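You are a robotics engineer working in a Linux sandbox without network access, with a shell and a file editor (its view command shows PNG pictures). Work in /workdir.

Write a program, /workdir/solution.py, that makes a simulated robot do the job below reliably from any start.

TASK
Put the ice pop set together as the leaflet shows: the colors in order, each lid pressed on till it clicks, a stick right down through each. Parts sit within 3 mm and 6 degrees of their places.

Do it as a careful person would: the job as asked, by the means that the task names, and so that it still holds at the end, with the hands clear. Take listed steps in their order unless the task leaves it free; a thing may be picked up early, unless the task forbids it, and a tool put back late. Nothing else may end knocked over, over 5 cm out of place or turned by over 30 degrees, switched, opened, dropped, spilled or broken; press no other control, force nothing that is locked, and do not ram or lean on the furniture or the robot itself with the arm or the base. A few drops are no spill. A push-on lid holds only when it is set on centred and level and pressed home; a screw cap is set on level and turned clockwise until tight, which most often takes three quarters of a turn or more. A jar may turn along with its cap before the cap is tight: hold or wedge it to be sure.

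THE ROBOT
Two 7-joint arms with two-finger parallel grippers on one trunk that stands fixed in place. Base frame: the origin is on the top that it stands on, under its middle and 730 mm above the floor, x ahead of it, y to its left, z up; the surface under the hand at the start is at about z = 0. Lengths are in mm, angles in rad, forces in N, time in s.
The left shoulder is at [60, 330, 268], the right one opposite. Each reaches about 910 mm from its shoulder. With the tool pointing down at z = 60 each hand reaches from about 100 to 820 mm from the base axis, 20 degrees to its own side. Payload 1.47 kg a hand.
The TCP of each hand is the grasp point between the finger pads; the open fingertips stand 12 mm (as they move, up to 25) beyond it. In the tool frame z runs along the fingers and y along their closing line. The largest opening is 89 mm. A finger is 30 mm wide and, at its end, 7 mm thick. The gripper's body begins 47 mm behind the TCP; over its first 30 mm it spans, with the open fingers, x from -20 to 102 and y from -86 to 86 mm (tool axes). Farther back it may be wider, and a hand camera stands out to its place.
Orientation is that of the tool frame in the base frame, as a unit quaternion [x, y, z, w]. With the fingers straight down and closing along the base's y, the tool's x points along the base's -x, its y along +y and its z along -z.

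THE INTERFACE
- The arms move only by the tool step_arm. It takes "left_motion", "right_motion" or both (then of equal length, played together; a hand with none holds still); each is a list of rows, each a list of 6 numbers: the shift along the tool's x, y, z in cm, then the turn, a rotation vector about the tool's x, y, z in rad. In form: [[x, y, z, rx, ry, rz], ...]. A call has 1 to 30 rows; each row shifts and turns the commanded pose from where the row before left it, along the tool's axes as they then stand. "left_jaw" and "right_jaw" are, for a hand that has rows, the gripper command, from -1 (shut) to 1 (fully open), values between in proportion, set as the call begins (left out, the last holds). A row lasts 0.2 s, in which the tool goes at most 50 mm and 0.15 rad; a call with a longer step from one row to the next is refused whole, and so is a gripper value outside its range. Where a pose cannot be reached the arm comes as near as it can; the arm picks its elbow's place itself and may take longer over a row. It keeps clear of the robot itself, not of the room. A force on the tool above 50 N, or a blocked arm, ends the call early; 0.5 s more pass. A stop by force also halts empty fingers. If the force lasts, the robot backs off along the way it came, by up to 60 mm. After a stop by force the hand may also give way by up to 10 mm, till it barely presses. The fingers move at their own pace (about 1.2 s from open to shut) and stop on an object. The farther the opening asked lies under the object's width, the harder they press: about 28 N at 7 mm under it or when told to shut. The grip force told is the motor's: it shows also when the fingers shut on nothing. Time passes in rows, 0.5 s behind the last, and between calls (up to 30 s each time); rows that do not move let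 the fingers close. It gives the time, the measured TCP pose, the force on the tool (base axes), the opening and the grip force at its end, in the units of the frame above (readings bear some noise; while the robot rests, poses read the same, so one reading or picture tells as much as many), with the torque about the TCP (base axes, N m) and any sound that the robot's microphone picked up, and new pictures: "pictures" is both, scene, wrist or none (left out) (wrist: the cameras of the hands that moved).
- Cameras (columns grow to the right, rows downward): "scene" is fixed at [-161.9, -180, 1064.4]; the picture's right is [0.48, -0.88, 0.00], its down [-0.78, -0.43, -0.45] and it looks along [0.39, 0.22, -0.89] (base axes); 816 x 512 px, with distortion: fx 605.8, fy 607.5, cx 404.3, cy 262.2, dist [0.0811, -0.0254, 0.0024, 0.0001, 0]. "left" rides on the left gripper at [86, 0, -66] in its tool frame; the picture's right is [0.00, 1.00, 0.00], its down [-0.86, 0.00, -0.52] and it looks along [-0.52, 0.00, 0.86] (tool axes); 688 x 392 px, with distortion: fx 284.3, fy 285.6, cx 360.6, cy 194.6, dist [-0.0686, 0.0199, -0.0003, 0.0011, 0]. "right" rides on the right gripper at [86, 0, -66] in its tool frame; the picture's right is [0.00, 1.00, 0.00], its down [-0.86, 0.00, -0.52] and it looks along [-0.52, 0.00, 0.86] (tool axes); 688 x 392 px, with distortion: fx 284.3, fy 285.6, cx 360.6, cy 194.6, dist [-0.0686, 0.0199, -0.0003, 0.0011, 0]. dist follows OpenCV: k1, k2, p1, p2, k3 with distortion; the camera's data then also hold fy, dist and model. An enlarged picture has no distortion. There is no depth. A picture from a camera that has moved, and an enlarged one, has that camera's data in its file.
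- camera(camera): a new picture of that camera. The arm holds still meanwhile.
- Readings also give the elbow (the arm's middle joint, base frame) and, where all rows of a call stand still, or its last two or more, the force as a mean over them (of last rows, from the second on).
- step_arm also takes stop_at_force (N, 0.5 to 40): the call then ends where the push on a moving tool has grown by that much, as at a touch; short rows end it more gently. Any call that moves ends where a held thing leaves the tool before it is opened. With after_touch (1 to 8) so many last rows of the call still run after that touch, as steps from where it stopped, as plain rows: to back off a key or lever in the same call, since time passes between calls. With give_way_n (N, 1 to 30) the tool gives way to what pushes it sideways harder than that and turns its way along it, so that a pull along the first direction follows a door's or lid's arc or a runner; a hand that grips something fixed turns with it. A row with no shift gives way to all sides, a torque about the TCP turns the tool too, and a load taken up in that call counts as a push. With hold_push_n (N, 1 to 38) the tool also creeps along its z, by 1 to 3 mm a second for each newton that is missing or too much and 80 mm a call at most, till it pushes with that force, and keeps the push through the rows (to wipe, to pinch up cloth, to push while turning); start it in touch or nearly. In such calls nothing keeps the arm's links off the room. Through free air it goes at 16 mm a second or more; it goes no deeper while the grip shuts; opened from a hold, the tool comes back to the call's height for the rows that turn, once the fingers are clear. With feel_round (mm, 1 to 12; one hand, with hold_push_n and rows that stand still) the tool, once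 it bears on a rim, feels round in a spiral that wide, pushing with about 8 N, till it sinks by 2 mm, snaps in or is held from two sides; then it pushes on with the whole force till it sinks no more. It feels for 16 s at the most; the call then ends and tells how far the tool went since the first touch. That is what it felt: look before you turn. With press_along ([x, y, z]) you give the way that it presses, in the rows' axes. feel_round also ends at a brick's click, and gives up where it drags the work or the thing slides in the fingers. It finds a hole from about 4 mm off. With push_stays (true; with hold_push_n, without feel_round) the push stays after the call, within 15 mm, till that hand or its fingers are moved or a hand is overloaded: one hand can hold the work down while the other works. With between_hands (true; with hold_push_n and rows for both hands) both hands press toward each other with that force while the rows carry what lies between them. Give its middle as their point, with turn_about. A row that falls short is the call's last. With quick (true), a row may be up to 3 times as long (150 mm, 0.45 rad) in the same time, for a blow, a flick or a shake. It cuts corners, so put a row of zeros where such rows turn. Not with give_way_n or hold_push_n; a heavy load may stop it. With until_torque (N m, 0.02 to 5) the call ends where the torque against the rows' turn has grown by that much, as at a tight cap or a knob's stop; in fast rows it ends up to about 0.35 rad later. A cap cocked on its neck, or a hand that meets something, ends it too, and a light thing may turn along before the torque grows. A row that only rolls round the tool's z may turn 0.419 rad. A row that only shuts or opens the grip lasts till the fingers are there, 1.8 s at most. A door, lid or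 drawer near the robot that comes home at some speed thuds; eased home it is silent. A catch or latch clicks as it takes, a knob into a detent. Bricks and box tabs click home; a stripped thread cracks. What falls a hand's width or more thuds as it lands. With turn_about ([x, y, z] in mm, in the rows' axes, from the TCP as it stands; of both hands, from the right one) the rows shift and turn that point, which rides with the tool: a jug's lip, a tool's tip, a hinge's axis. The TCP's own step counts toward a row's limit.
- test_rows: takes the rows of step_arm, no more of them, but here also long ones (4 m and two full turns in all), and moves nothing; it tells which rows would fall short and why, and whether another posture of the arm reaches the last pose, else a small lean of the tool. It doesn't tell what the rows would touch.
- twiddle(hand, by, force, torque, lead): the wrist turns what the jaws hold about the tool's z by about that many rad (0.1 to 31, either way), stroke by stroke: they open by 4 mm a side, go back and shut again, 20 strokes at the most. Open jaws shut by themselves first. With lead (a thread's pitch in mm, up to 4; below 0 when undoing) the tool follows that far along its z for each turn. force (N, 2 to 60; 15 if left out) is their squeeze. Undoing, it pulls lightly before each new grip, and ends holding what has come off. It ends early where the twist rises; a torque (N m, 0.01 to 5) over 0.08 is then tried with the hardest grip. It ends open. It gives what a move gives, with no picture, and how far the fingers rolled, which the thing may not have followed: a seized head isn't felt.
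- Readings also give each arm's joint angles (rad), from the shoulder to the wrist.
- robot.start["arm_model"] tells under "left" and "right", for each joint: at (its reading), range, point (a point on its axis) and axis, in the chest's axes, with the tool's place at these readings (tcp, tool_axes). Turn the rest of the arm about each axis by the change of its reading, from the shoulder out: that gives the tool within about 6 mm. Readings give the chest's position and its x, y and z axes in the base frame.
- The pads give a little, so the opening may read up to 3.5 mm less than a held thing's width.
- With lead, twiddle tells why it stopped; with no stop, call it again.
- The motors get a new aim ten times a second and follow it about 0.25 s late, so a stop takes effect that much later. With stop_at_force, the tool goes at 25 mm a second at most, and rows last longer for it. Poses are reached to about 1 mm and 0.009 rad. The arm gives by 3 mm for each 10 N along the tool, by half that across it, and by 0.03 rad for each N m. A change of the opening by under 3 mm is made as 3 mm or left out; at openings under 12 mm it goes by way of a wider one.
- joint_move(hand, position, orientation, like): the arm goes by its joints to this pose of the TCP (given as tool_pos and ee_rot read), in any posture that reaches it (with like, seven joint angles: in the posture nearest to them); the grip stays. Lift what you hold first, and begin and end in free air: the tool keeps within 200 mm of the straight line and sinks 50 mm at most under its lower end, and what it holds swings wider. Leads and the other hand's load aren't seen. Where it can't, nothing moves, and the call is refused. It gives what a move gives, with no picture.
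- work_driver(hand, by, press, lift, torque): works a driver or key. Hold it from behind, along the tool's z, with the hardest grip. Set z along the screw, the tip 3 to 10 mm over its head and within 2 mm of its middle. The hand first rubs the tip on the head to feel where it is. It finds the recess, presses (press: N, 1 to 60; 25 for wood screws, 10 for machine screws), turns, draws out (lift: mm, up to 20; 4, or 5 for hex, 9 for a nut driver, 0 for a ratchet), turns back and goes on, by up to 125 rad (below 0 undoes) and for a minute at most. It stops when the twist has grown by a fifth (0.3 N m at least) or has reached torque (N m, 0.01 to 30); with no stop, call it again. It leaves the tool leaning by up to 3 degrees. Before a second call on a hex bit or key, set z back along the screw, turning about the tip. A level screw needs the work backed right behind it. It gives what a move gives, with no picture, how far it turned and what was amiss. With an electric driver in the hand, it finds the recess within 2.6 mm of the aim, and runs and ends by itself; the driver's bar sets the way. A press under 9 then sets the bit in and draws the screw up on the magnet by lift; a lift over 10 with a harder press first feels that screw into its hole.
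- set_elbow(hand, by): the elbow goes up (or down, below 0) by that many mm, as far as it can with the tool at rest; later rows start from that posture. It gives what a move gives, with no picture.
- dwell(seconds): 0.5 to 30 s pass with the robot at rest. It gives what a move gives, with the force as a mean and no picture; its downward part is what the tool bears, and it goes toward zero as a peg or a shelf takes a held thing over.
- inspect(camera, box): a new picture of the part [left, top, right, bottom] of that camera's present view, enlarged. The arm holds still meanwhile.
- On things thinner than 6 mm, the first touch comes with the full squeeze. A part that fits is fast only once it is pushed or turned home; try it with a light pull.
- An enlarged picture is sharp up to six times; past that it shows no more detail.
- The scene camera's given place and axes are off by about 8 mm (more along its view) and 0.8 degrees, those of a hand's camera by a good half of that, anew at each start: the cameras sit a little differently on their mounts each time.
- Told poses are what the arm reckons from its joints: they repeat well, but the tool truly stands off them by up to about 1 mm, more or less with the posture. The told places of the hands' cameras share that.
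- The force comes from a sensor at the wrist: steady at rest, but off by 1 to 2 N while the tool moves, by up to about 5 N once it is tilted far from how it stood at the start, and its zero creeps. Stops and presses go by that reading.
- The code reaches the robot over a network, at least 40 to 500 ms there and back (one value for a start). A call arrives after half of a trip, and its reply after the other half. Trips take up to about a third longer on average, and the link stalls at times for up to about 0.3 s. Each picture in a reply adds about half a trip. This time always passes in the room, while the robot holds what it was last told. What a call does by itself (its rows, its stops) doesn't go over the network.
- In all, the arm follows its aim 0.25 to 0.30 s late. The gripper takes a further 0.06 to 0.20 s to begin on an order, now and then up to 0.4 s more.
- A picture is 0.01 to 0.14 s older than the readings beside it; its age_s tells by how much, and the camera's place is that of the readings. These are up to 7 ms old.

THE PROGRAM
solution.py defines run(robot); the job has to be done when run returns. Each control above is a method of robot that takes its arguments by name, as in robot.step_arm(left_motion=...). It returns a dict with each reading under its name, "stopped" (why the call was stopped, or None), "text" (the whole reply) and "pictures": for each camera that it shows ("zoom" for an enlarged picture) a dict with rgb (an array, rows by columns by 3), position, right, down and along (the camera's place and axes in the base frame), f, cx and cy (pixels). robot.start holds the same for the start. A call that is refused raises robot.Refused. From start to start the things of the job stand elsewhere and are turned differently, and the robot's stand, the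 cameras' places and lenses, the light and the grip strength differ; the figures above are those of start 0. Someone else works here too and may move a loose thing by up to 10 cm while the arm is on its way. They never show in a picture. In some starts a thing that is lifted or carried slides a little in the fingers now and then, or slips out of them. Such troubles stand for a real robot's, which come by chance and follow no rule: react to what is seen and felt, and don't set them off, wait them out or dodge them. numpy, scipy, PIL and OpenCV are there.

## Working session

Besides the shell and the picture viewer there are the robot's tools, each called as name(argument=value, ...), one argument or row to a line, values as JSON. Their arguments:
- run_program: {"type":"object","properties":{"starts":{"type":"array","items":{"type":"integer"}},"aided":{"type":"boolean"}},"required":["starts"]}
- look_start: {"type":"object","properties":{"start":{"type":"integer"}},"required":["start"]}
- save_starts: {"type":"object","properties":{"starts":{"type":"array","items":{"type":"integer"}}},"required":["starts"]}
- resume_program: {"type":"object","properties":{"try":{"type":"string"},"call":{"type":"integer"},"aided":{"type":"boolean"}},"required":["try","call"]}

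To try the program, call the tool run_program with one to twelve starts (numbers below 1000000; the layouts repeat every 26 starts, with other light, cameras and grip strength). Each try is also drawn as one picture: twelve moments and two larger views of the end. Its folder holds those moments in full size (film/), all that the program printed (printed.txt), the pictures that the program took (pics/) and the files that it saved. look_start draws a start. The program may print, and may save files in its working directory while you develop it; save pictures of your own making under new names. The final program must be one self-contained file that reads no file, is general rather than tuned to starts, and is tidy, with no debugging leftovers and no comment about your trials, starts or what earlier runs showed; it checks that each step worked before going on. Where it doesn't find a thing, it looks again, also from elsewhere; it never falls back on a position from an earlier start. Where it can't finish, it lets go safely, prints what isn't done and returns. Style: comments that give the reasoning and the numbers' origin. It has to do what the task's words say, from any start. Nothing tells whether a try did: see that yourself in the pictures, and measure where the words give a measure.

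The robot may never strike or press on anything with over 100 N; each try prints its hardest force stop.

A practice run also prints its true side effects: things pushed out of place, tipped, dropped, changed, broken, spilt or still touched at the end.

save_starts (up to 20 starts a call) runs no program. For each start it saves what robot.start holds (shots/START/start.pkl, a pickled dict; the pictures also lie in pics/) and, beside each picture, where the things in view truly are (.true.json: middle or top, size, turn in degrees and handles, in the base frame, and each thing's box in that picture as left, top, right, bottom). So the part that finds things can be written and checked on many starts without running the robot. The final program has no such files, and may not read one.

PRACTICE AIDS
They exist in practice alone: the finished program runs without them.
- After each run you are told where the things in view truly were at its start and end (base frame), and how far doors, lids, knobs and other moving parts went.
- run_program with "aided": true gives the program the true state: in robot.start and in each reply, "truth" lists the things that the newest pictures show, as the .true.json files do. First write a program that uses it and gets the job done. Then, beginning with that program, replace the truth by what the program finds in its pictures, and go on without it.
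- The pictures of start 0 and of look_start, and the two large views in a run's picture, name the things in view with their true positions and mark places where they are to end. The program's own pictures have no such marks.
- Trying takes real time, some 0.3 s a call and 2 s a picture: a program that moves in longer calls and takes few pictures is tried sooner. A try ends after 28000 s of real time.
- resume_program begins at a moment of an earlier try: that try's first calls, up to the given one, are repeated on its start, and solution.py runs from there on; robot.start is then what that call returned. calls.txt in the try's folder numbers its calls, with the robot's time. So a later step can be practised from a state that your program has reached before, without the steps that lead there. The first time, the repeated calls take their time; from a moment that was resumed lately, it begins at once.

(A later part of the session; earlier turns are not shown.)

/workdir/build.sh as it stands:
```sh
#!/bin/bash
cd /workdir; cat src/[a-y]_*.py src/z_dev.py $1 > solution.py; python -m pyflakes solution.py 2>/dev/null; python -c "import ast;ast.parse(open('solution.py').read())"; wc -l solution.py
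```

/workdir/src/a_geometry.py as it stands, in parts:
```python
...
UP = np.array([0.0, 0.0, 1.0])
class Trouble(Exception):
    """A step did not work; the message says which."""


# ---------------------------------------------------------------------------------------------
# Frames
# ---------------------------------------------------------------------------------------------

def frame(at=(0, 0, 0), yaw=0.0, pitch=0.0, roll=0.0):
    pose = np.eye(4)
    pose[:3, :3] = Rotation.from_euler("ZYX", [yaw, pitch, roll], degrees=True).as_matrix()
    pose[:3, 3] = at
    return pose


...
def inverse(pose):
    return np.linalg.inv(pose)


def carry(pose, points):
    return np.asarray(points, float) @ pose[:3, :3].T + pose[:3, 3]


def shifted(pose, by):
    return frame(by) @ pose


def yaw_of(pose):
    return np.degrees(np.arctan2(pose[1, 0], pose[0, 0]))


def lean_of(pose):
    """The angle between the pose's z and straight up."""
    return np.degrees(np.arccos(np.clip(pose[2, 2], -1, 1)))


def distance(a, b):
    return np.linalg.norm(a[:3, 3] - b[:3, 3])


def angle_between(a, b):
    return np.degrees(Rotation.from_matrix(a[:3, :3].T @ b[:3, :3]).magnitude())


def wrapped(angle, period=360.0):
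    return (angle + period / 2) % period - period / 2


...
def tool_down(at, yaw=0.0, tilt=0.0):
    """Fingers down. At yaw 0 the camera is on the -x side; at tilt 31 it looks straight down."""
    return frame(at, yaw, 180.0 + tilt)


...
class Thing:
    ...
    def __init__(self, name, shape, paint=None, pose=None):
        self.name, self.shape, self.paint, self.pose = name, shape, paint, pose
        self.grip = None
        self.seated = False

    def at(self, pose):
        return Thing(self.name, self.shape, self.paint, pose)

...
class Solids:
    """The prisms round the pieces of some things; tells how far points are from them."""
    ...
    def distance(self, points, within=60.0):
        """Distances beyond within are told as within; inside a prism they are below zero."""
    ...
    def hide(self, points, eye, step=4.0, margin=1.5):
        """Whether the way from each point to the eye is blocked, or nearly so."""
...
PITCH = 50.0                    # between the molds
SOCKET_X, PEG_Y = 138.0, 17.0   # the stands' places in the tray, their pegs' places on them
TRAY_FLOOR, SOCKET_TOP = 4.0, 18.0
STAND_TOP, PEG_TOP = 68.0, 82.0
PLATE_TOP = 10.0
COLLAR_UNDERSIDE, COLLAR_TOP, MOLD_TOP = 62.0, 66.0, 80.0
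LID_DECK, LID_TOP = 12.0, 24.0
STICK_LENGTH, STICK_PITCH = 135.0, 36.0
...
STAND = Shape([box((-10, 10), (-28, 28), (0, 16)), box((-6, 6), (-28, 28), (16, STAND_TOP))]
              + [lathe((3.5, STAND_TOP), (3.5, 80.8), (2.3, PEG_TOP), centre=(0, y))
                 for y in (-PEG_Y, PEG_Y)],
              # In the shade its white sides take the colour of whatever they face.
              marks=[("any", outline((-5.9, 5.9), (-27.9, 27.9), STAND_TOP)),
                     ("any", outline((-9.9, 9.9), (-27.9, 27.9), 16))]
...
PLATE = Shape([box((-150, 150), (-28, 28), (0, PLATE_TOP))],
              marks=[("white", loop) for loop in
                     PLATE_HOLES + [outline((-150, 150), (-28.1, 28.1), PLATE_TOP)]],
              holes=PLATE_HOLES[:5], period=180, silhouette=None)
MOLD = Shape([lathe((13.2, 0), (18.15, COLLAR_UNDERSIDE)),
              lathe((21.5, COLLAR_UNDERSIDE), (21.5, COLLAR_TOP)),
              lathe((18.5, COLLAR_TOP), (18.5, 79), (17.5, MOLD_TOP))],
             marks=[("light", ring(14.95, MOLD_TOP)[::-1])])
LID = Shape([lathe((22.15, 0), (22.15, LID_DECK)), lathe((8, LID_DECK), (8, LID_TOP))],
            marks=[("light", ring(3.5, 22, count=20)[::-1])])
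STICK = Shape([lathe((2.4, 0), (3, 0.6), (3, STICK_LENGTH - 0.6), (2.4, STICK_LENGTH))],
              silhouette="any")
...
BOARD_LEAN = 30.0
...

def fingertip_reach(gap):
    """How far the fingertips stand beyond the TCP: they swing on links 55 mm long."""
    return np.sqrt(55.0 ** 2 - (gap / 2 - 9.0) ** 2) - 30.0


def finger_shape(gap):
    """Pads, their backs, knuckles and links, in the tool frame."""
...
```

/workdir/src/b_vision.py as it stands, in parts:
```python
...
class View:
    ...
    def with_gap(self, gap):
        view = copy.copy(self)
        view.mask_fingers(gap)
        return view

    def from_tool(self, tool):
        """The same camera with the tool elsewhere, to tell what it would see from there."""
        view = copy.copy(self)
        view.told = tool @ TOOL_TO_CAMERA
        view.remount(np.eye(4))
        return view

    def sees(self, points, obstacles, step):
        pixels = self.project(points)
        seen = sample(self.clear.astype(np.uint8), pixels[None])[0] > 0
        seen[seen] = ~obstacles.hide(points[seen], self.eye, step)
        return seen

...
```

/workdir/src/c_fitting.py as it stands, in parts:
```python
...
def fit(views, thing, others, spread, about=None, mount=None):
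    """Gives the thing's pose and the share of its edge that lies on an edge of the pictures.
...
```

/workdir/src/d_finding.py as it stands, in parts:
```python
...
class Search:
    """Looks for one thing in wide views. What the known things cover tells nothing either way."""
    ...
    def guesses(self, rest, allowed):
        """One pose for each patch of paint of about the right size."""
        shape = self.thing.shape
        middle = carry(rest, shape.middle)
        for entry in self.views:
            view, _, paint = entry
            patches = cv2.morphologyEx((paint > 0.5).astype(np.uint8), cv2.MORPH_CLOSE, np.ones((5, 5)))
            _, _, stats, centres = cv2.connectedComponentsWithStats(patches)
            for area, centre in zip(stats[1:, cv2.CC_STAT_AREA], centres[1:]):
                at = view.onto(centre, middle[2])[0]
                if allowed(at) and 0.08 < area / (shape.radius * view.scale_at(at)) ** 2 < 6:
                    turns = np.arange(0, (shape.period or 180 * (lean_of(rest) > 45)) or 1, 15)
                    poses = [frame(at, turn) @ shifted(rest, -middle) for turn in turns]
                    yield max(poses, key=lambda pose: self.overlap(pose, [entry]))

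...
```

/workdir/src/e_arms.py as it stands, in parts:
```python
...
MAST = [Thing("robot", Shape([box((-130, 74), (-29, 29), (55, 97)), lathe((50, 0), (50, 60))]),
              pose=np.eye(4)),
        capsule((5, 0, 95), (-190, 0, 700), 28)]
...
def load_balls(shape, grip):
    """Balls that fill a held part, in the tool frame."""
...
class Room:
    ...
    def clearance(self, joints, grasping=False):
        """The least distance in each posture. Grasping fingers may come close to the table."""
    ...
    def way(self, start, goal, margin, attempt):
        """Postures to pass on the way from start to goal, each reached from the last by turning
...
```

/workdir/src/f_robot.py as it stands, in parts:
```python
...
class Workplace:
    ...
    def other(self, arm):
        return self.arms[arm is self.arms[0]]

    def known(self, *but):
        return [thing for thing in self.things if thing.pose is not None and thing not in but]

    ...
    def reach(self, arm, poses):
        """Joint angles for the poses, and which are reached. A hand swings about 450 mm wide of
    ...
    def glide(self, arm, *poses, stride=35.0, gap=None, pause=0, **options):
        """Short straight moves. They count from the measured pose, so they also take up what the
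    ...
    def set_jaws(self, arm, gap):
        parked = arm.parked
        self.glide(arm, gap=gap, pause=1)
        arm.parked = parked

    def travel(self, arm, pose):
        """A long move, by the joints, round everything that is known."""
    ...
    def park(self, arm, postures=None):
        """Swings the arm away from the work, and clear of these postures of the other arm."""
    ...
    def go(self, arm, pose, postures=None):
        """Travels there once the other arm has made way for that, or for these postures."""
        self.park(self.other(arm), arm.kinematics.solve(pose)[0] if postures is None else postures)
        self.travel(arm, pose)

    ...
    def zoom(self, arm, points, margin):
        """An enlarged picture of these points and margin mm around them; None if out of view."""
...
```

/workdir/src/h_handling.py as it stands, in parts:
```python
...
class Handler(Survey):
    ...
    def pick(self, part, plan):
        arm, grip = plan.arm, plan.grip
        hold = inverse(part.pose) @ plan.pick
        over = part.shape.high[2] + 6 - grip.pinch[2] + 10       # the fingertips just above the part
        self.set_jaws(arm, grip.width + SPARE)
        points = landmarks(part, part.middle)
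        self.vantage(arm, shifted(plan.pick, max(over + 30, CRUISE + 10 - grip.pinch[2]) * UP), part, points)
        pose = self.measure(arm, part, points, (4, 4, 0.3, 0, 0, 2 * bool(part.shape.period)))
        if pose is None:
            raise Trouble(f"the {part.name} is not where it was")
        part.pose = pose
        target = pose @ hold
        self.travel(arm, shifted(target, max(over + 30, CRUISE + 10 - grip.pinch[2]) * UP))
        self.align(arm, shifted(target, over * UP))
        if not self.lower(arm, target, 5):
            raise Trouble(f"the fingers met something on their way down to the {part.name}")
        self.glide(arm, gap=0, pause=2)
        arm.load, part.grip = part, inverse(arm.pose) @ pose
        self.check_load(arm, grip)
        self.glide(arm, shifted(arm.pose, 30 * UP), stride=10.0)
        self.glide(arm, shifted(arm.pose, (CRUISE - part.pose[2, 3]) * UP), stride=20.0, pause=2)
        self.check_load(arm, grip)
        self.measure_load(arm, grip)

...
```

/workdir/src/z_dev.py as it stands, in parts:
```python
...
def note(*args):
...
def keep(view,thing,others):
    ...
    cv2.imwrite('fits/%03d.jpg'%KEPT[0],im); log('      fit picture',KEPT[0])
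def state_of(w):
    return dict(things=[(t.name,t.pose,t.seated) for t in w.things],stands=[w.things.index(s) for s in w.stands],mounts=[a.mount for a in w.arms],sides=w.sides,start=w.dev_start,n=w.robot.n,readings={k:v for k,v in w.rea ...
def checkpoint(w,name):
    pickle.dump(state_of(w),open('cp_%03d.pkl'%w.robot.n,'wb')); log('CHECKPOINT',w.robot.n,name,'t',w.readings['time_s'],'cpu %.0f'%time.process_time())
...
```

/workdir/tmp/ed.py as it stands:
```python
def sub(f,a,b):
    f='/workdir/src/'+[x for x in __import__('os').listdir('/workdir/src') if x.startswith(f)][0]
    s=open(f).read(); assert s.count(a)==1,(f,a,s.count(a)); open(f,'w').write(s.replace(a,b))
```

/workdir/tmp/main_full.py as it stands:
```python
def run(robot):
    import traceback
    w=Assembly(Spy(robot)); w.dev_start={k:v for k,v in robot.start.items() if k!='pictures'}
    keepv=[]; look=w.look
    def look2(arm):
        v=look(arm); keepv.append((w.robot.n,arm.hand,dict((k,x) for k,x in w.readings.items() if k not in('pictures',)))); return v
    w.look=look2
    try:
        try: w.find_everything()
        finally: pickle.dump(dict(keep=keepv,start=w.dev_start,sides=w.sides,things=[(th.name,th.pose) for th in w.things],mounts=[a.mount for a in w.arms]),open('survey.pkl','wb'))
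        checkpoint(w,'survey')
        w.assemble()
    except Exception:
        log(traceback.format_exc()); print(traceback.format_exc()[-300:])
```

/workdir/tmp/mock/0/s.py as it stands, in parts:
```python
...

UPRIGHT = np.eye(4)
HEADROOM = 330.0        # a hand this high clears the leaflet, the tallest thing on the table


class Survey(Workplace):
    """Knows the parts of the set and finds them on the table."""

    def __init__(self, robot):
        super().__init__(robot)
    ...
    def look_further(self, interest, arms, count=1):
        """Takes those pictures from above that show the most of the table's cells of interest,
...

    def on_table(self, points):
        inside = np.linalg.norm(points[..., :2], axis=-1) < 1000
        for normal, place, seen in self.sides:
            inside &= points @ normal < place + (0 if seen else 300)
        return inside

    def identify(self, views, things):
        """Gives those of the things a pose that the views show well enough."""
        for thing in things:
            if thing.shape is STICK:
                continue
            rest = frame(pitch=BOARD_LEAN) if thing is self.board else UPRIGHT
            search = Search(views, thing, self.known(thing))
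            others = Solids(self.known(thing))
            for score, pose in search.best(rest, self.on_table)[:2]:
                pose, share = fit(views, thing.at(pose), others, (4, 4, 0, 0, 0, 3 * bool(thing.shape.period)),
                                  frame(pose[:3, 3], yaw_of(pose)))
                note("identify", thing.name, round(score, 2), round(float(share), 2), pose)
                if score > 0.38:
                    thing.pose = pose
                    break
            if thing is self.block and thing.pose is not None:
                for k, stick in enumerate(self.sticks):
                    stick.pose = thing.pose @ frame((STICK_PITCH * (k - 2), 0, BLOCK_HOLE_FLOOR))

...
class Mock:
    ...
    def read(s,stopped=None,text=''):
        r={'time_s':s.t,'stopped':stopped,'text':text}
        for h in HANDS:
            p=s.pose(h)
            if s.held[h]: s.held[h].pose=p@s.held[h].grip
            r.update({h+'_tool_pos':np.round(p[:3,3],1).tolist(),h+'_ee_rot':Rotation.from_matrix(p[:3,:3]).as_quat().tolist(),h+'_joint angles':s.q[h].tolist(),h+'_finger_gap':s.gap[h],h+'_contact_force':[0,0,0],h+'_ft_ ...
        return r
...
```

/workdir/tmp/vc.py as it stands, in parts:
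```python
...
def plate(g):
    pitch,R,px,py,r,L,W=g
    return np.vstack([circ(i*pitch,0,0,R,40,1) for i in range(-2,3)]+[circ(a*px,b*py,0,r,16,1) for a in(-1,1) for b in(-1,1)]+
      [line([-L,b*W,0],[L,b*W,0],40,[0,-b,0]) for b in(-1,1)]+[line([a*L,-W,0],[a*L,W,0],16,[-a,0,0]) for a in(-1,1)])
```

View /workdir/tmp/a.png

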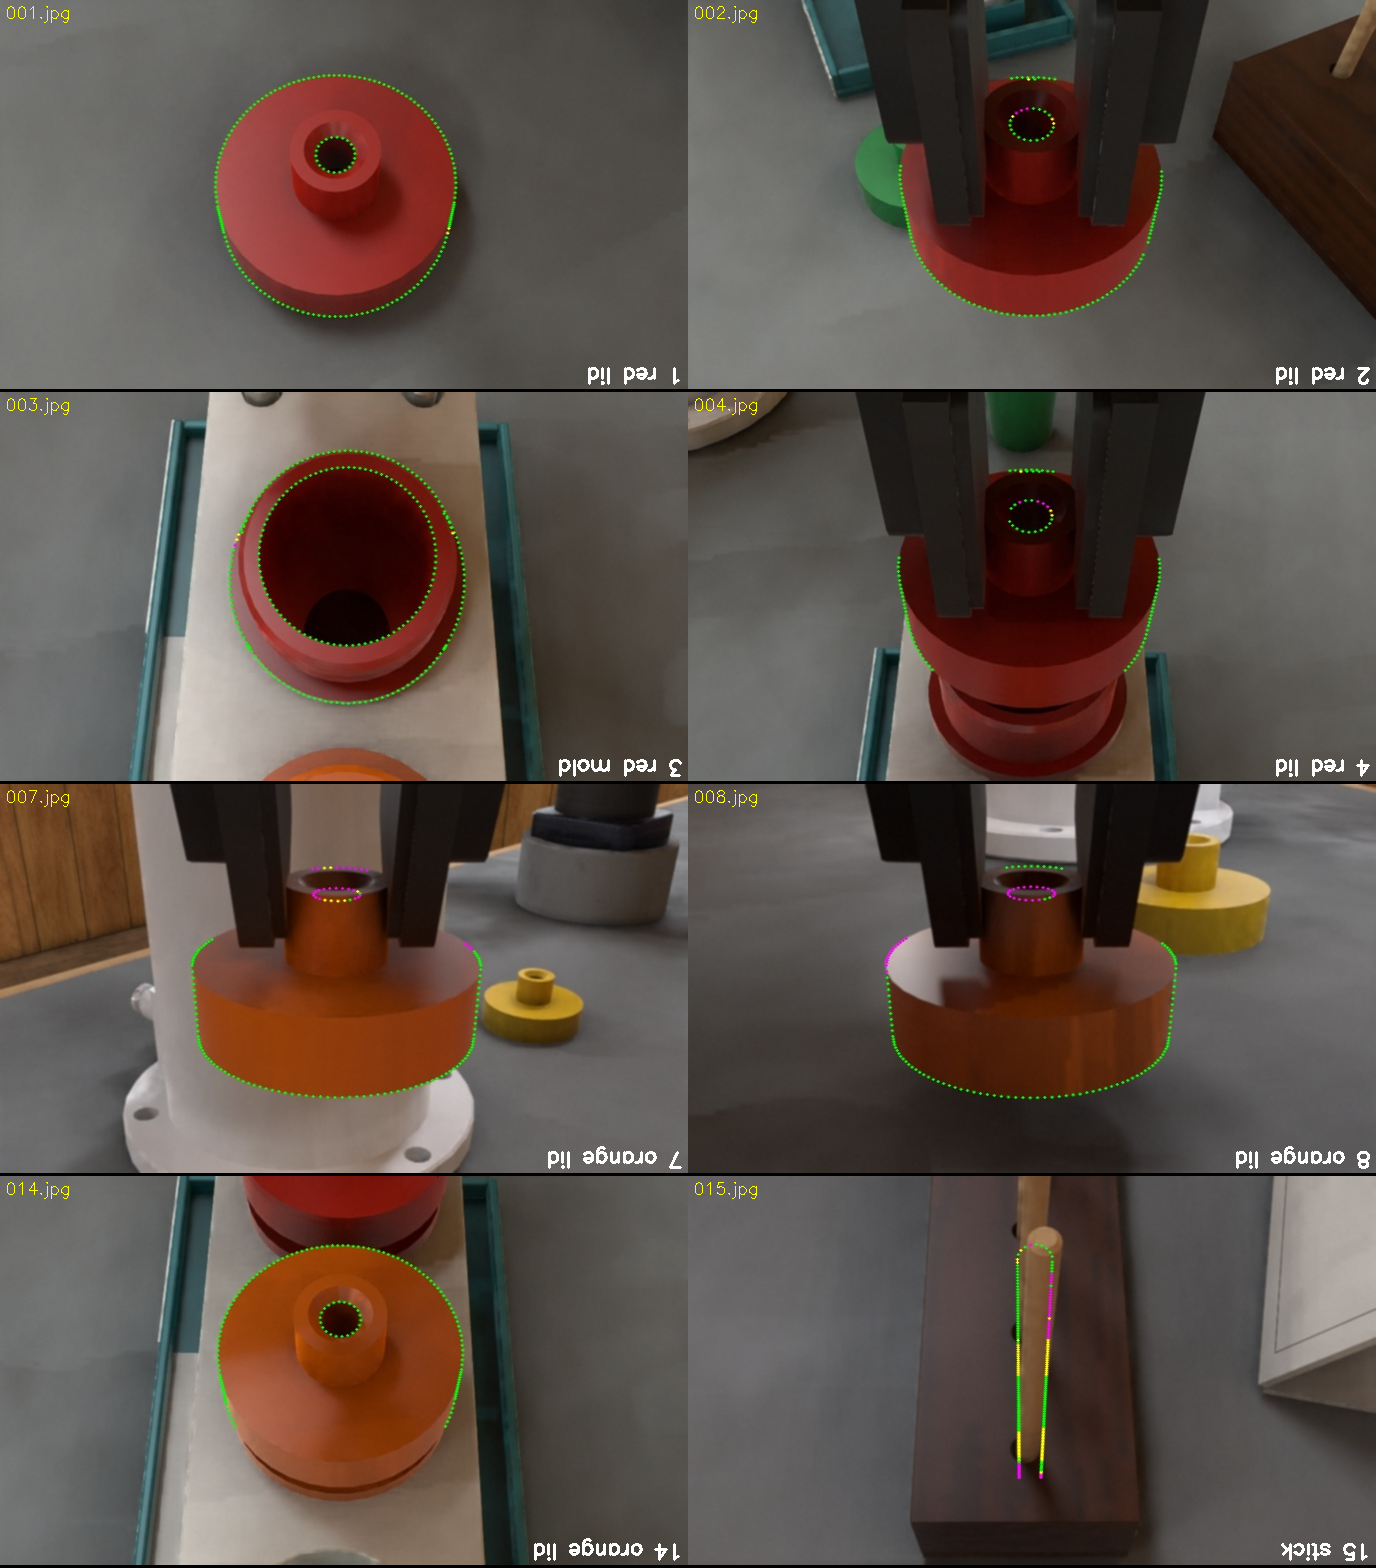

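```bash
cd /workdir && cat > src/h_planning.py <<'EOF'


# ---------------------------------------------------------------------------------------------
# Planning: which hand takes a part, and how
# ---------------------------------------------------------------------------------------------

CRUISE = 100.0          # fingertips and loads travel this high, above the loose parts (82 at most)
SPARE = 16.0            # the jaws come down this much wider than the part


class Grip:
    """A way to hold a part that rests so: where it is that wide, at that point of its axis.
    The fingers' lowest corner comes depth mm below the point. A tilted hand reaches nearer or
    farther, but has less of its pads on the part."""

    def __init__(self, width, point, depth, yaw, tilt, rest, cost):
        self.width, self.tilt, self.cost = width, tilt, cost + abs(tilt) / 2
        self.pinch = np.array([0, 0, point], float)
        sin, cos = np.sin(np.radians(tilt)), np.cos(np.radians(tilt))
        # The point lies on the pads, as far from their ends as from their lower sides.
        inset = depth / (cos + abs(sin))
        corner = (np.sign(sin) * max(15 - inset, 0) * min(abs(tilt) / 30, 1), 0)
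        behind = (depth - (15 - abs(corner[0])) * abs(sin)) / cos
        self.tool = (inverse(rest) @ tool_down(carry(rest, self.pinch), yaw, tilt)
                     @ frame((*corner, behind - fingertip_reach(width))))


def grips(width, point, depth, yaw=0, tilts=(0, 15, -15, 30, -30), rest=UPRIGHT, cost=0.0):
    return [Grip(width, point, depth, yaw, tilt, rest, cost) for tilt in tilts]


GRIPS = {STAND: grips(12, 54, 12, yaw=90) + grips(56, 57, 12, cost=6),
         PLATE: grips(56, 5, 3.5, tilts=[0]),
         MOLD: grips(37, 74, 6.5),                  # by the neck, which stays above the plate
         LID: grips(16, 18.5, 6),                   # by the chimney; the tips press on the deck
         STICK: grips(6, STICK_LENGTH - 15, 10)}
# A fallen part is taken with the hand tilted one way, and set upright with it tilted the other.
FALLEN_GRIPS = {STAND: grips(56, 50, 5.5, tilts=(30, 45, 60), rest=FALLEN[STAND]),
                MOLD: grips(43, 64, 14, tilts=(22, 37, 52), rest=FALLEN[MOLD]),
                STICK: grips(6, 105, 2.2, tilts=(15, 30, 45), rest=FALLEN[STICK])}


class Seat:
    """Where a part goes: at offset from the middle of its supports, depth mm after it enters.
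    A seat without supports is a spot on the table."""

    def __init__(self, supports, offset, depth):
        self.supports, self.offset, self.depth = supports, offset, depth

    @property
    def pose(self):
        if len(self.supports) == 2:
            first, second = (support.pose[:3, 3] for support in self.supports)
            x, y, _ = second - first
            return frame((first + second) / 2, np.degrees(np.arctan2(y, x))) @ self.offset
        return self.supports[0].pose @ self.offset if self.supports else self.offset

    @property
    def rise(self):
        """From seated to the height at which the part arrives."""
        return max(CRUISE - self.pose[2, 3], self.depth + 35)


class Plan:
    """Which hand takes the part with which grip, and how the tool stands at both ends."""

    def __init__(self, cost, arm, grip, pick, place, seat):
        self.cost, self.arm, self.grip = cost, arm, grip
        self.pick, self.place, self.seat = pick, place, seat


class Planner(Survey):
    """Plans how a part gets to its seat."""

    def __init__(self, robot):
        super().__init__(robot)
        self.failed = []            # (arm, tool pose) that did not work

    def approach(self, arm, grip, part, pose, rise, but=()):
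        """The cost and tool pose of the best way to come straight down on a part that lies so,
        of those that its symmetry allows."""
        tools = np.array([pose @ frame(yaw=turn) @ grip.tool
                          for turn in np.arange(0, 360, part.shape.period or 15)])
        tools = [tool for tool in tools if tool[2, 2] < -0.2 and abs(tool[2, 1]) < 0.15
                 and not any(who is arm and distance(tool, bad) < 25 and angle_between(tool, bad) < 20
                             for who, bad in self.failed)]
        if not tools:
            return np.inf, None
        joints, reached = self.reach(arm, [shifted(tool, height * UP) for tool in tools
                                           for height in (0, 15, rise / 2, rise)])
        joints, reached = joints.reshape(-1, 4, 7), reached.reshape(-1, 4).all(1)
        reached &= abs(np.diff(joints, axis=1)).max((1, 2)) < 0.8
        if not reached.any():
            return np.inf, None
        tools, joints, kin = np.array(tools)[reached], joints[reached], arm.kinematics
        room = self.room(arm, grip.width + SPARE, [part, *but], floor=0.0)
        clear = room.clearance(joints.reshape(-1, 7), True).reshape(-1, 4)
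        slack = np.minimum(joints - kin.low, kin.high - joints).min((1, 2))
        costs = (np.where(clear.min(1) > 2, np.maximum(20 - clear, 0).sum(1) / 2, np.inf)
                 + 40 * np.maximum(0.3 - slack, 0) + 20 * np.maximum(1.1 - joints[..., 3].min(1), 0)
                 + abs(joints[:, 0, 6] - arm.joints[6]) / 4)
        return costs.min(), tools[costs.argmin()]

    def ways_to(self, part, pose):
        """(cost, arm, grip, tool pose) of each way to take the part from that pose."""
        table = GRIPS if lean_of(pose) < 45 else FALLEN_GRIPS
        ways = [(*self.approach(arm, grip, part, pose, CRUISE), arm, grip)
                for arm, grip in itertools.product(self.arms, table[part.shape])]
        return sorted(((cost + grip.cost, arm, grip, tool) for cost, tool, arm, grip in ways
                       if np.isfinite(cost)), key=lambda way: way[0])

    def plan(self, part, ways, seat):
        """The best plan to take the part to the seat in one of these ways; None if there is none."""
        best, pressed = None, part.shape is LID and bool(seat.supports)
        for first, arm, grip, pick in ways:
            # Only level fingertips press a lid on evenly.
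            if not (pressed and grip.tilt) and not (best and best.cost < first):
                second, place = self.approach(arm, grip, part, seat.pose, seat.rise, seat.supports * pressed)
                if first + second < (best.cost if best else np.inf):
                    best = Plan(first + second, arm, grip, pick, place, seat)
        return best

    def free_spots(self, part):
        """Seats on the table with room round them, those nearest to the part and tray first."""
        spots = np.array(list(itertools.product(range(-100, 640, 30), range(-660, 661, 30), [0.0])))
        robot = MAST + [arm.kinematics.column for arm in self.arms]
        room = Solids(self.known(part) + robot).distance(spots + 15 * UP, 300) - part.shape.high[:2].max()
        for normal, place, _ in self.sides:
            room = np.minimum(room, place - spots @ normal - part.shape.radius - 30)
        detour = sum(np.linalg.norm(spots - thing.pose[:3, 3], axis=1) for thing in (part, self.tray))
        chosen = []
        for k in np.argsort(detour / 8 - np.minimum(room, 70)):
            if room[k] > 30 and all(np.linalg.norm(spots[k] - spot) > 60 for spot in chosen):
                chosen.append(spots[k])
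        return [Seat([], frame(spot, yaw), 0) for spot in chosen[:25]
                for yaw in np.arange(0, part.shape.period or 1, 45)]

    def route(self, part, seat):
        """The next move toward the seat. Where no one grip serves both ends, that is a move to a
        free spot from which another grip, or the other hand, goes on."""
        ways = self.ways_to(part, part.pose)
        best = self.plan(part, ways, seat)
        lowest = best.cost if best else np.inf
        for count, stop in enumerate(self.free_spots(part) if ways and part.shape is not STICK else ()):
            if lowest < 40 + 4 * count:
                break
            first = self.plan(part, ways, stop)
            second = first and self.plan(part, self.ways_to(part, stop.pose), seat)
            if second and first.cost + second.cost + 30 < lowest:
                best, lowest = first, first.cost + second.cost + 30
        if not best:
            raise Trouble(f"no hand can take the {part.name} to its place")
        return best
EOF
rm src/h_handling.py; mv src/i_job.py src/k_job.py
cat > src/i_handling.py <<'EOF'


# ---------------------------------------------------------------------------------------------
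# Handling: measuring a part and its seat, picking it up and setting it in
# ---------------------------------------------------------------------------------------------

GOOD_FIT = 0.5          # share of a part's edge found in the picture; wrong places stay under 0.3
TOUCH = 5.0             # N; the force sensor errs by up to 3 N while the tool moves
SIDEWAYS_GIVE = 0.15    # mm/N, the arm's give across the tool


def landmarks(thing, near):
    """Points on the thing's edges; on a large thing only those close to that point."""
    loops = [loop for _, loop in thing.shape.marks] + [thing.shape.corners]
    points = carry(thing.pose, np.vstack(loops))
    if thing.shape.radius > 100:
        points = points[np.linalg.norm((points - near)[:, :2], axis=1) < 70]
    return points[::1 + len(points) // 60]


def lowest_point(tool, gap):
    return carry(tool, finger_shape(gap).corners)[:, 2].min()


class Handler(Planner):
    """Moves one part at a time."""

    # Measuring ---------------------------------------------------------------------------------

    def vantage(self, arm, pose, thing, points):
        """Goes to that pose, or as far from it as needed to see these points of the thing. The
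        tool keeps its direction, so that the arm errs there much as it does at the pose."""
        heading = frame(yaw=yaw_of(pose))[:3, :3]
        shifts = np.array(list(itertools.product((-50, 0, 35, 70, 110), (0, -70, 70), (0, 50, 110))), float)
        poses = np.array([shifted(pose, heading @ shift) for shift in shifts])
        joints, reached = self.reach(arm, poses)
        load = load_balls(arm.load.shape, arm.load.grip) if arm.load else ()
        clear = self.room(arm, arm.gap, load=load).clearance(joints)
        others = self.known(thing, arm.load) + MAST + [each.kinematics.column for each in self.arms]
        alike = Solids([other for other in self.sticks if other in others and thing.shape is STICK])
        merits = np.full(len(poses), -np.inf)
        camera = arm.view.with_gap(arm.gap)
        for k in np.flatnonzero(reached & (clear > 4)):
            view = camera.from_tool(poses[k])
            held = [arm.load.at(poses[k] @ arm.load.grip)] if arm.load else []
            seen = view.sees(points, Solids(others + held), 6)
            seen &= ~alike.hide(points, 2 * points - view.eye, margin=5)    # no outline against its like
            merits[k] = min(seen.mean(), 0.85) - np.linalg.norm(shifts[k]) / 700 - max(14 - clear[k], 0) / 40
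        best = merits.argmax()
        note("vantage", thing.name, shifts[best], merits[best], clear[best])
        self.go(arm, poses[best] if np.isfinite(merits[best]) else pose)

    def measure(self, arm, thing, points, spread, about):
        """Fits the thing to an enlarged picture of these points; None if it is not there."""
        view = self.zoom(arm, points, 12)
        if view is None:
            return None
        pose, share = fit([view], thing, Solids(self.known(thing) + view.robot), spread, about)
        note("measure", thing.name, "share", share, "pose", pose, "change", inverse(about) @ pose @ inverse(thing.pose) @ about)
        keep(view, thing.at(pose), self.known(thing))
        return pose if share > GOOD_FIT else None

    def measure_resting(self, arm, thing, points):
        """Measures a thing that rests on the table or in the rack, so that its height is known."""
        standing = lean_of(thing.pose) < 45
        turn = 1.0 if thing.shape.radius > 100 else 2.5 * (bool(thing.shape.period) or not standing)
        lean = 1.5 * (thing.shape is STICK and standing)        # sticks stand loosely in their holes
        about = frame(points[points[:, 2] > np.median(points[:, 2]) - 1].mean(0), yaw_of(thing.pose))
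        pose = self.measure(arm, thing, points, (4, 4, 0.3, lean, lean, turn), about)
        if pose is None:
            raise Missing(thing)
        thing.pose = shifted(pose, (thing.pose[2, 3] - pose[2, 3]) * UP)

    def measure_load(self, arm, grip):
        """Finds how the part lies in the hand. The pads centre it and square it up between them,
        but it can slide and swing along them."""
        self.check_load(arm, grip)
        part = arm.load
        about = arm.pose
        about[:3, 3] = carry(part.pose, grip.pinch)
        swing = {PLATE: 1.0, LID: 1.5}.get(part.shape, 3.0)
        spread = np.array([1.5, 0.5, 1.0, 0.4, swing, 1.0 * bool(part.shape.period)])
        for looseness in (1, (3, 1, 5, 1, 3, 1)):
            pose = self.measure(arm, part, carry(part.pose, part.shape.corners), spread * looseness, about)
            if pose is not None:
                part.pose, part.grip = pose, inverse(arm.pose) @ pose
                return
        raise Trouble(f"the {part.name} does not lie in the hand as it should")

    def check_load(self, arm, grip):
        """The opening reads up to 3.5 mm under a held thing's width."""
        if not max(grip.width - 4.5, 2) < arm.gap < grip.width + 2:
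            raise Trouble(f"the {arm.hand} hand has no proper hold of the {arm.load.name}")

    def measure_seat(self, plan):
        """Measures the supports with the hand that will bring the part to them."""
        arm, seat = plan.arm, plan.seat
        for support in seat.supports:
            points = landmarks(support, seat.pose[:3, 3])
            self.vantage(arm, shifted(plan.place, seat.rise * UP), support, points)
            self.check_load(arm, plan.grip)
            self.measure_resting(arm, support, points)

    # Moving near things ------------------------------------------------------------------------

    def align(self, arm, pose):
        """Goes to the pose, and takes up what the arm falls short of it."""
        if not self.glide(arm, pose, stride=20.0, pause=2):
            raise Trouble(f"the {arm.hand} arm was stopped: {self.readings['stopped']}")
        if distance(arm.pose, pose) > 3 or angle_between(arm.pose, pose) > 2:
            self.failed.append((arm, pose))
            raise Trouble(f"the {arm.hand} hand did not get to {np.round(pose[:3, 3])}")
        if np.linalg.norm(arm.pose[:2, 3] - pose[:2, 3]) > 0.7:
            self.glide(arm, pose, pause=2)

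    def lower(self, arm, pose):
        """Straight down to the pose, or until it touches something; tells by how much it is short
        of the pose. A true touch stops the hand twice at the same height."""
        height = np.inf
        while height - arm.pose[2, 3] > 1:
            height = arm.pose[2, 3]
            if self.glide(arm, pose, stride=5.0, stop_at_force=TOUCH):
                break
        return arm.pose[2, 3] - pose[2, 3]

    def raise_hand(self, arm, by):
        self.glide(arm, shifted(arm.pose, by * UP), stride=15.0, pause=2)

    def press(self, arm, force):
        """Presses straight down until a click or that force, and eases off; tells whether it
        clicked. The arm gives sideways under a load, which would drag the rack along, so the push
        grows in small steps, each of which takes that back."""
        def step(down):
            aim = shifted(line, (arm.pose[2, 3] - down - line[2, 3]) * UP)
            self.glide(arm, shifted(aim, SIDEWAYS_GIVE * (arm.force - zero) * (1, 1, 0)), pause=2)
            return (arm.force - zero)[2]

        line, zero = arm.pose, arm.force * (1, 1, 0)
        push, clicked = 0.0, False
        for _ in range(30):
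            if clicked or push > force:
                break
            push = step(1.5)
            clicked = any(sound in self.readings["text"] for sound in ("snap", "click"))
        for _ in range(20):
            if push < 3:
                break
            push = step(-2.0)
        return clicked

    # Moving a part -----------------------------------------------------------------------------

    def pick(self, part, plan):
        arm, grip = plan.arm, plan.grip
        hold = inverse(part.pose) @ plan.pick
        tips = lowest_point(plan.pick, grip.width)
        over = carry(part.pose, part.shape.corners)[:, 2].max() + 6 - tips
        hover = max(over + 30, CRUISE + 10 - tips)
        points = landmarks(part, part.middle)
        self.set_jaws(arm, grip.width + SPARE)
        self.vantage(arm, shifted(plan.pick, hover * UP), part, points)
        self.measure_resting(arm, part, points)
        target = part.pose @ hold
        self.travel(arm, shifted(target, hover * UP))
        self.align(arm, shifted(target, over * UP))
        if self.lower(arm, target) > 2:
            self.failed.append((arm, target))
            raise Trouble(f"the fingers met something on their way down to the {part.name}")
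        self.glide(arm, gap=0, pause=2)
        arm.load, part.grip = part, inverse(arm.pose) @ part.pose
        # Shutting has pushed it to the middle between the pads.
        part.grip[1, 3] -= carry(part.grip, grip.pinch)[1]
        self.check_load(arm, grip)
        self.raise_hand(arm, CRUISE)
        self.measure_load(arm, grip)

    def seated_tool(self, arm, seat):
        """The tool's pose with its load in the seat, turned as little as its symmetry allows."""
        part = arm.load
        turn = yaw_of(inverse(seat.pose) @ part.pose)
        if part.shape.period:
            turn -= wrapped(turn, part.shape.period)
        return seat.pose @ frame(yaw=turn) @ inverse(part.grip)

    def place(self, part, plan):
        arm, seat = plan.arm, plan.seat
        if seat.supports:
            self.measure_seat(plan)
        else:
            self.go(arm, shifted(plan.place, seat.rise * UP))
        self.travel(arm, shifted(self.seated_tool(arm, seat), seat.rise * UP))
        self.align(arm, shifted(self.seated_tool(arm, seat), (seat.depth + 18) * UP))
        self.measure_load(arm, plan.grip)
        target = self.seated_tool(arm, seat)
        self.align(arm, shifted(target, (seat.depth + 5) * UP))
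        short = self.lower(arm, shifted(target, -8 * UP)) - 8
        note("touch", part.name, "off", arm.pose[:3, 3] - target[:3, 3])
        self.check_load(arm, plan.grip)
        if short > 3.5:
            raise Trouble(f"the {part.name} does not go into its place")
        if part.shape is LID and seat.supports and not self.press(arm, 35):
            raise Trouble(f"the {part.name} did not click")
        self.let_go(arm, plan.grip.width + 10)
        part.pose = frame((*part.pose[:2, 3], seat.pose[2, 3]), yaw_of(part.pose))
        self.measure_resting(arm, part, landmarks(part, part.middle))
        note("placed", part.name, "off seat", inverse(seat.pose) @ part.pose, "in tray", inverse(self.tray.pose) @ part.pose)
        part.seated = bool(seat.supports)

    def let_go(self, arm, gap):
        """Opens the jaws, and goes straight up until the fingers are clear of what they held."""
        top = carry(arm.load.pose, arm.load.shape.corners)[:, 2].max() if arm.load else 0
        self.glide(arm, gap=gap, pause=2)
        arm.load = None
        self.raise_hand(arm, max(max(top + 35, CRUISE + 10) - lowest_point(arm.pose, gap), 0))
EOF
cat > src/k_job.py <<'EOF'


# ---------------------------------------------------------------------------------------------
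# The job
# ---------------------------------------------------------------------------------------------

LID_ON_MOLD = 71.0      # the height of a clicked lid's edge on its mold
MOLD_FLOOR = 3.0


class Assembly(Handler):
    def do(self, part, seat):
        while not part.seated:
            plan = self.route(part, seat)
            note("PLAN", part.name, plan.arm.hand, "tilt", plan.grip.tilt, "width", plan.grip.width, "cost", plan.cost, "relay" * (not plan.seat.supports), plan.pick, plan.place)
            self.pick(part, plan)
            self.place(part, plan)
            checkpoint(self, part.name)

    def install(self, part, seat):
        for attempt in range(4):
            try:
                return self.do(part, seat)
            except Trouble as trouble:
                note("TROUBLE", trouble)
                for arm in self.arms:
                    if arm.load and arm.gap > 3:
                        raise
                    if not arm.parked:
                        self.let_go(arm, arm.gap + 10)
                self.find_again([trouble.thing if isinstance(trouble, Missing) else part])
        raise Trouble("gave up")

    def assemble(self):
        self.floor = CRUISE - 15
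        self.stands.sort(key=lambda stand: carry(inverse(self.tray.pose), stand.middle)[0])
        for stand, x in zip(self.stands, (-SOCKET_X, SOCKET_X)):
            self.install(stand, Seat([self.tray], frame((x, 0, TRAY_FLOOR)), SOCKET_TOP - TRAY_FLOOR))
        self.install(self.plate, Seat(self.stands, frame(STAND_TOP * UP), PEG_TOP - STAND_TOP))
        if self.plate.pose[:3, 0] @ self.tray.pose[:3, 0] < 0:
            self.plate.pose = self.plate.pose @ frame(yaw=180)
        for k, mold in enumerate(self.molds):
            self.install(mold, Seat([self.plate], frame((PITCH * (k - 2), 0, PLATE_TOP - COLLAR_UNDERSIDE)),
                                    COLLAR_UNDERSIDE))
        for lid, mold in zip(self.lids, self.molds):
            self.install(lid, Seat([mold], frame(LID_ON_MOLD * UP), MOLD_TOP - LID_ON_MOLD))
        for stick, lid in zip(self.sticks, self.lids):
            self.install(stick, Seat([lid], frame((MOLD_FLOOR - LID_ON_MOLD) * UP),
                                     LID_TOP + LID_ON_MOLD - MOLD_FLOOR))
        for arm in self.arms:
            self.park(arm)
EOF
python - <<'EOF'
exec(open('/workdir/tmp/ed.py').read())
sub('a','''    """A step did not work; the message says which."""
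''','''    """A step did not work; the message says which."""


class Missing(Trouble):
    """A thing is not where it was last seen."""

    def __init__(self, thing):
        super().__init__(f"the {thing.name} is not where it was")
        self.thing = thing
''')
sub('a','''

def fingertip_reach(gap):''','''
UPRIGHT = np.eye(4)
# How the tall parts lie once they have fallen over: on foot and top, on base and collar, flat.
FALLEN = {STAND: frame((0, 0, 11.2), pitch=94.4), MOLD: frame((0, 0, 13.1), pitch=82.4),
          STICK: frame((0, 0, 3), pitch=90)}


def fingertip_reach(gap):''')
sub('g','''UPRIGHT = np.eye(4)
''','')
sub('g','''            if thing.shape is STICK:
                continue
            rest = frame(pitch=BOARD_LEAN) if thing is self.board else UPRIGHT
            search = Search(views, thing, self.known(thing))
            others = Solids(self.known(thing))
            for score, pose in search.best(rest, self.on_table)[:2]:
                pose, share = fit(views, thing.at(pose), others, (4, 4, 0, 0, 0, 3 * bool(thing.shape.period)),
                                  frame(pose[:3, 3], yaw_of(pose)))
                note("identify", thing.name, round(score, 2), round(float(share), 2), pose)
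                if score > 0.38:
                    thing.pose = pose
                    break
''','''            if thing.pose is not None:
                continue
            rests = [frame(pitch=BOARD_LEAN) if thing is self.board else UPRIGHT] * (thing.shape is not STICK)
            if thing.handled and thing.shape in FALLEN:
                rests.append(FALLEN[thing.shape])
            search = Search(views, thing, self.known(thing))
            found = [pair for rest in rests for pair in search.best(rest, self.on_table)]
            score, pose = max(found, key=lambda pair: pair[0], default=(0, None))
            if score > 0.38:
                turn = 3 * (bool(thing.shape.period) or lean_of(pose) > 45)
                thing.pose, share = fit(views, thing.at(pose), Solids(self.known(thing)), (4, 4, 0, 0, 0, turn),
                                        frame(thing.at(pose).middle, yaw_of(pose)))
                note("identify", thing.name, round(score, 2), round(float(share), 2), thing.pose)
            else:
                note("not identified", thing.name, round(score, 2), pose)
''')
sub('g','''    def on_table(self, points):''','''    def find_again(self, things):
        """Looks for things that have been moved or dropped, first near where they were."""
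        interest = 0.02 + sum(np.exp(-(np.linalg.norm(self.cells - thing.middle * (1, 1, 0), axis=1) / 130) ** 2)
                              for thing in things)
        for thing in things:
            thing.pose = None
        self.search(self.look_further(interest, [arm for arm in self.arms if not arm.load], 3), interest, things)

    def on_table(self, points):''')
sub('a','''        self.seated = False
''','''        self.handled = False
        self.seated = False
''')
sub('i','''        self.glide(arm, gap=0, pause=2)
''','''        self.glide(arm, gap=0, pause=2)
        part.handled = True
''')
sub('d','''turns = np.arange(0, (shape.period or 180 * (lean_of(rest) > 45)) or 1, 15)''','''turns = np.arange(0, 360 if lean_of(rest) > 45 else shape.period or 1, 15)''')
EOF
cat > tmp/t_g.py <<'EOF'
exec(open('tmp/dev.py').read())
N={STAND:'stand',PLATE:'plate',MOLD:'mold',LID:'lid',STICK:'stick'}
for T,R in((GRIPS,None),(FALLEN_GRIPS,FALLEN)):
  for s,gs in T.items():
    for g in gs:
        rest=R[s] if R else UPRIGHT
        print(N[s],g.width,g.tilt,'lowest %.1f'%lowest_point(rest@g.tool,g.width),'pinch in tool',carry(inverse(g.tool),g.pinch)-(0,0,fingertip_reach(g.width)), 'upright tilt %.0f'%(180-lean_of(g.tool)))
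for s,r in FALLEN.items(): print(N[s],carry(r,s.corners)[:,2].min())
EOF
python tmp/t_g.py
```

```text
stand 12 0 lowest 42.0 pinch in tool [  0.   0. -12.] upright tilt 0
stand 12 15 lowest 42.0 pinch in tool [-2.6  0.  -9.1] upright tilt 15
stand 12 -15 lowest 42.0 pinch in tool [ 2.6 -0.  -9.1] upright tilt 15
stand 12 30 lowest 42.0 pinch in tool [-6.22  0.   -8.78] upright tilt 30
stand 12 -30 lowest 42.0 pinch in tool [ 6.22  0.   -8.78] upright tilt 30
stand 56 0 lowest 45.0 pinch in tool [ -0.   0. -12.] upright tilt 0
stand 56 15 lowest 45.0 pinch in tool [-2.6  0.  -9.1] upright tilt 15
stand 56 -15 lowest 45.0 pinch in tool [ 2.6  0.  -9.1] upright tilt 15
stand 56 30 lowest 45.0 pinch in tool [-6.22  0.   -8.78] upright tilt 30
stand 56 -30 lowest 45.0 pinch in tool [ 6.22  0.   -8.78] upright tilt 30
plate 56 0 lowest 1.5 pinch in tool [ 0.   0.  -3.5] upright tilt 0
mold 37 0 lowest 67.5 pinch in tool [ 0.   0.  -6.5] upright tilt 0
mold 37 15 lowest 67.5 pinch in tool [-4.85  0.   -4.01] upright tilt 15
mold 37 -15 lowest 67.5 pinch in tool [ 4.85  0.   -4.01] upright tilt 15
mold 37 30 lowest 67.5 pinch in tool [-10.24   0.    -4.76] upright tilt 30
mold 37 -30 lowest 67.5 pinch in tool [10.24  0.   -4.76] upright tilt 30
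lid 16 0 lowest 12.5 pinch in tool [ 0.  0. -6.] upright tilt 0
lid 16 15 lowest 12.5 pinch in tool [-5.05  0.   -3.55] upright tilt 15
lid 16 -15 lowest 12.5 pinch in tool [ 5.05  0.   -3.55] upright tilt 15
lid 16 30 lowest 12.5 pinch in tool [-10.61   0.    -4.39] upright tilt 30
lid 16 -30 lowest 12.5 pinch in tool [10.61  0.   -4.39] upright tilt 30
stick 6 0 lowest 110.0 pinch in tool [  0.   0. -10.] upright tilt 0
stick 6 15 lowest 110.0 pinch in tool [-3.42  0.   -7.25] upright tilt 15
stick 6 -15 lowest 110.0 pinch in tool [ 3.42  0.   -7.25] upright tilt 15
stick 6 30 lowest 110.0 pinch in tool [-7.68  0.   -7.32] upright tilt 30
stick 6 -30 lowest 110.0 pinch in tool [ 7.68  0.   -7.32] upright tilt 30
stand 56 30 lowest 1.9 pinch in tool [-10.97   0.    -4.03] upright tilt 64
stand 56 45 lowest 1.9 pinch in tool [-11.11   0.    -3.89] upright tilt 49
stand 56 60 lowest 1.9 pinch in tool [-10.97   0.    -4.03] upright tilt 34
mold 43 22 lowest 7.6 pinch in tool [ -3.11   0.   -10.3 ] upright tilt 60
mold 43 37 lowest 7.6 pinch in tool [ -5.   0. -10.] upright tilt 45
mold 43 52 lowest 7.6 pinch in tool [-5.03  0.   -9.97] upright tilt 30
stick 6 15 lowest 0.8 pinch in tool [-6.6   0.   -0.03] upright tilt 75
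stick 6 30 lowest 0.8 pinch in tool [-13.39   0.    -1.61] upright tilt 60
stick 6 45 lowest 0.8 pinch in tool [-13.44   0.    -1.56] upright tilt 45
stand 0.0007895740148065045
mold -0.011237919466553947
stick 0.0
```

```bash
cd /workdir && python - <<'EOF'
exec(open('/workdir/tmp/ed.py').read())
sub('h','''        corner = (np.sign(sin) * max(15 - inset, 0) * min(abs(tilt) / 30, 1), 0)
        behind = (depth - (15 - abs(corner[0])) * abs(sin)) / cos
''','')
sub('h','''frame((*corner, behind - fingertip_reach(width))))''','''frame((np.sign(sin) * (15 - inset), 0, inset - fingertip_reach(width))))''')
sub('z',"state_of(w):\n    return dict(things=[(t.name,t.pose,t.seated) for t in w.things]","state_of(w):\n    return dict(things=[(t.name,t.pose,t.seated) for t in w.things]")
EOF
python tmp/t_g.py | tail -6; ./build.sh tmp/main_full.py
```

```text
stick 6 15 lowest 0.8 pinch in tool [-13.2   0.   -1.8] upright tilt 75
stick 6 30 lowest 0.8 pinch in tool [-13.39   0.    -1.61] upright tilt 60
stick 6 45 lowest 0.8 pinch in tool [-13.44   0.    -1.56] upright tilt 45
stand 0.0007895740148065045
mold -0.011237919466553947
stick 0.0
1858 solution.py
```

run_program(
  starts=[0],
)

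```text
start 0: the program ran to its end; ended at 157 s after 86 calls; force stops 0; side effects: pop stand1 is still touched; picture: runs/017_start0/film.png
truly, at the start (base frame, mm): drip tray middle [260.0, 24.0, 9.0], turned -84.0 degrees; end stand middle [331.0, 374.0, 41.0], turned 134.0 degrees; end stand middle [364.0, 298.0, 41.0], turned 67.0 degrees; rack plate middle [405.0, 1.0, 5.0], turned -95.0 degrees; red pop mold middle [450.0, 248.0, 40.0], turned 85.0 degrees; wooden stick middle [396.0, -209.0, 73.0], turned -77.0 degrees; orange pop mold middle [113.0, -6.0, 40.0], turned -36.0 degrees; wooden stick middle [404.0, -245.0, 73.0], turned -77.0 degrees; yellow pop mold middle [72.0, 193.0, 40.0], turned 96.0 degrees; wooden stick middle [412.0, -280.0, 73.0], turned -77.0 degrees; green pop mold middle [230.0, 307.0, 40.0], turned 94.0 degrees; wooden stick middle [420.0, -315.0, 73.0], turned -77.0 degrees; purple pop mold middle [79.0, 75.0, 40.0], turned -40.0 degrees; wooden stick middle [428.0, -350.0, 73.0], turned -77.0 degrees; red mold lid middle [262.0, -292.0, 12.0], turned -73.0 degrees; yellow mold lid middle [75.0, -197.0, 12.0], turned -99.0 degrees
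truly, at the end (base frame, mm): drip tray middle [260.0, 24.0, 9.0], turned -84.0 degrees; end stand middle [246.0, 161.0, 45.0], turned 95.0 degrees; end stand middle [364.0, 298.0, 41.0], turned 67.0 degrees; rack plate middle [405.0, 1.0, 5.0], turned -95.0 degrees; red pop mold middle [450.0, 248.0, 40.0], turned 85.0 degrees; wooden stick middle [396.0, -209.0, 73.0], turned -77.0 degrees; orange pop mold middle [113.0, -6.0, 40.0], turned -36.0 degrees; wooden stick middle [404.0, -245.0, 73.0], turned -77.0 degrees; yellow pop mold middle [72.0, 193.0, 40.0], turned 96.0 degrees; wooden stick middle [412.0, -280.0, 73.0], turned -77.0 degrees; green pop mold middle [230.0, 307.0, 40.0], turned 94.0 degrees; wooden stick middle [420.0, -315.0, 73.0], turned -77.0 degrees; purple pop mold middle [79.0, 75.0, 40.0], turned -40.0 degrees; wooden stick middle [428.0, -350.0, 73.0], turned -77.0 degrees; red mold lid middle [262.0, -292.0, 12.0], turned -73.0 degrees; orange mold lid middle [159.0, -413.0, 12.0], turned 32.0 degrees
part, seat)
           ~~~~~~~^^^^^^^^^^^^
  File "solution.py", line 1755, in do
    self.place(part, plan)
    ~~~~~~~~~~^^^^^^^^^^^^
  File "solution.py", line 1724, in place
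    raise Trouble(f"the {part.name} does not go into its place")
<run_path>.Trouble: the stand does not go into its place
```

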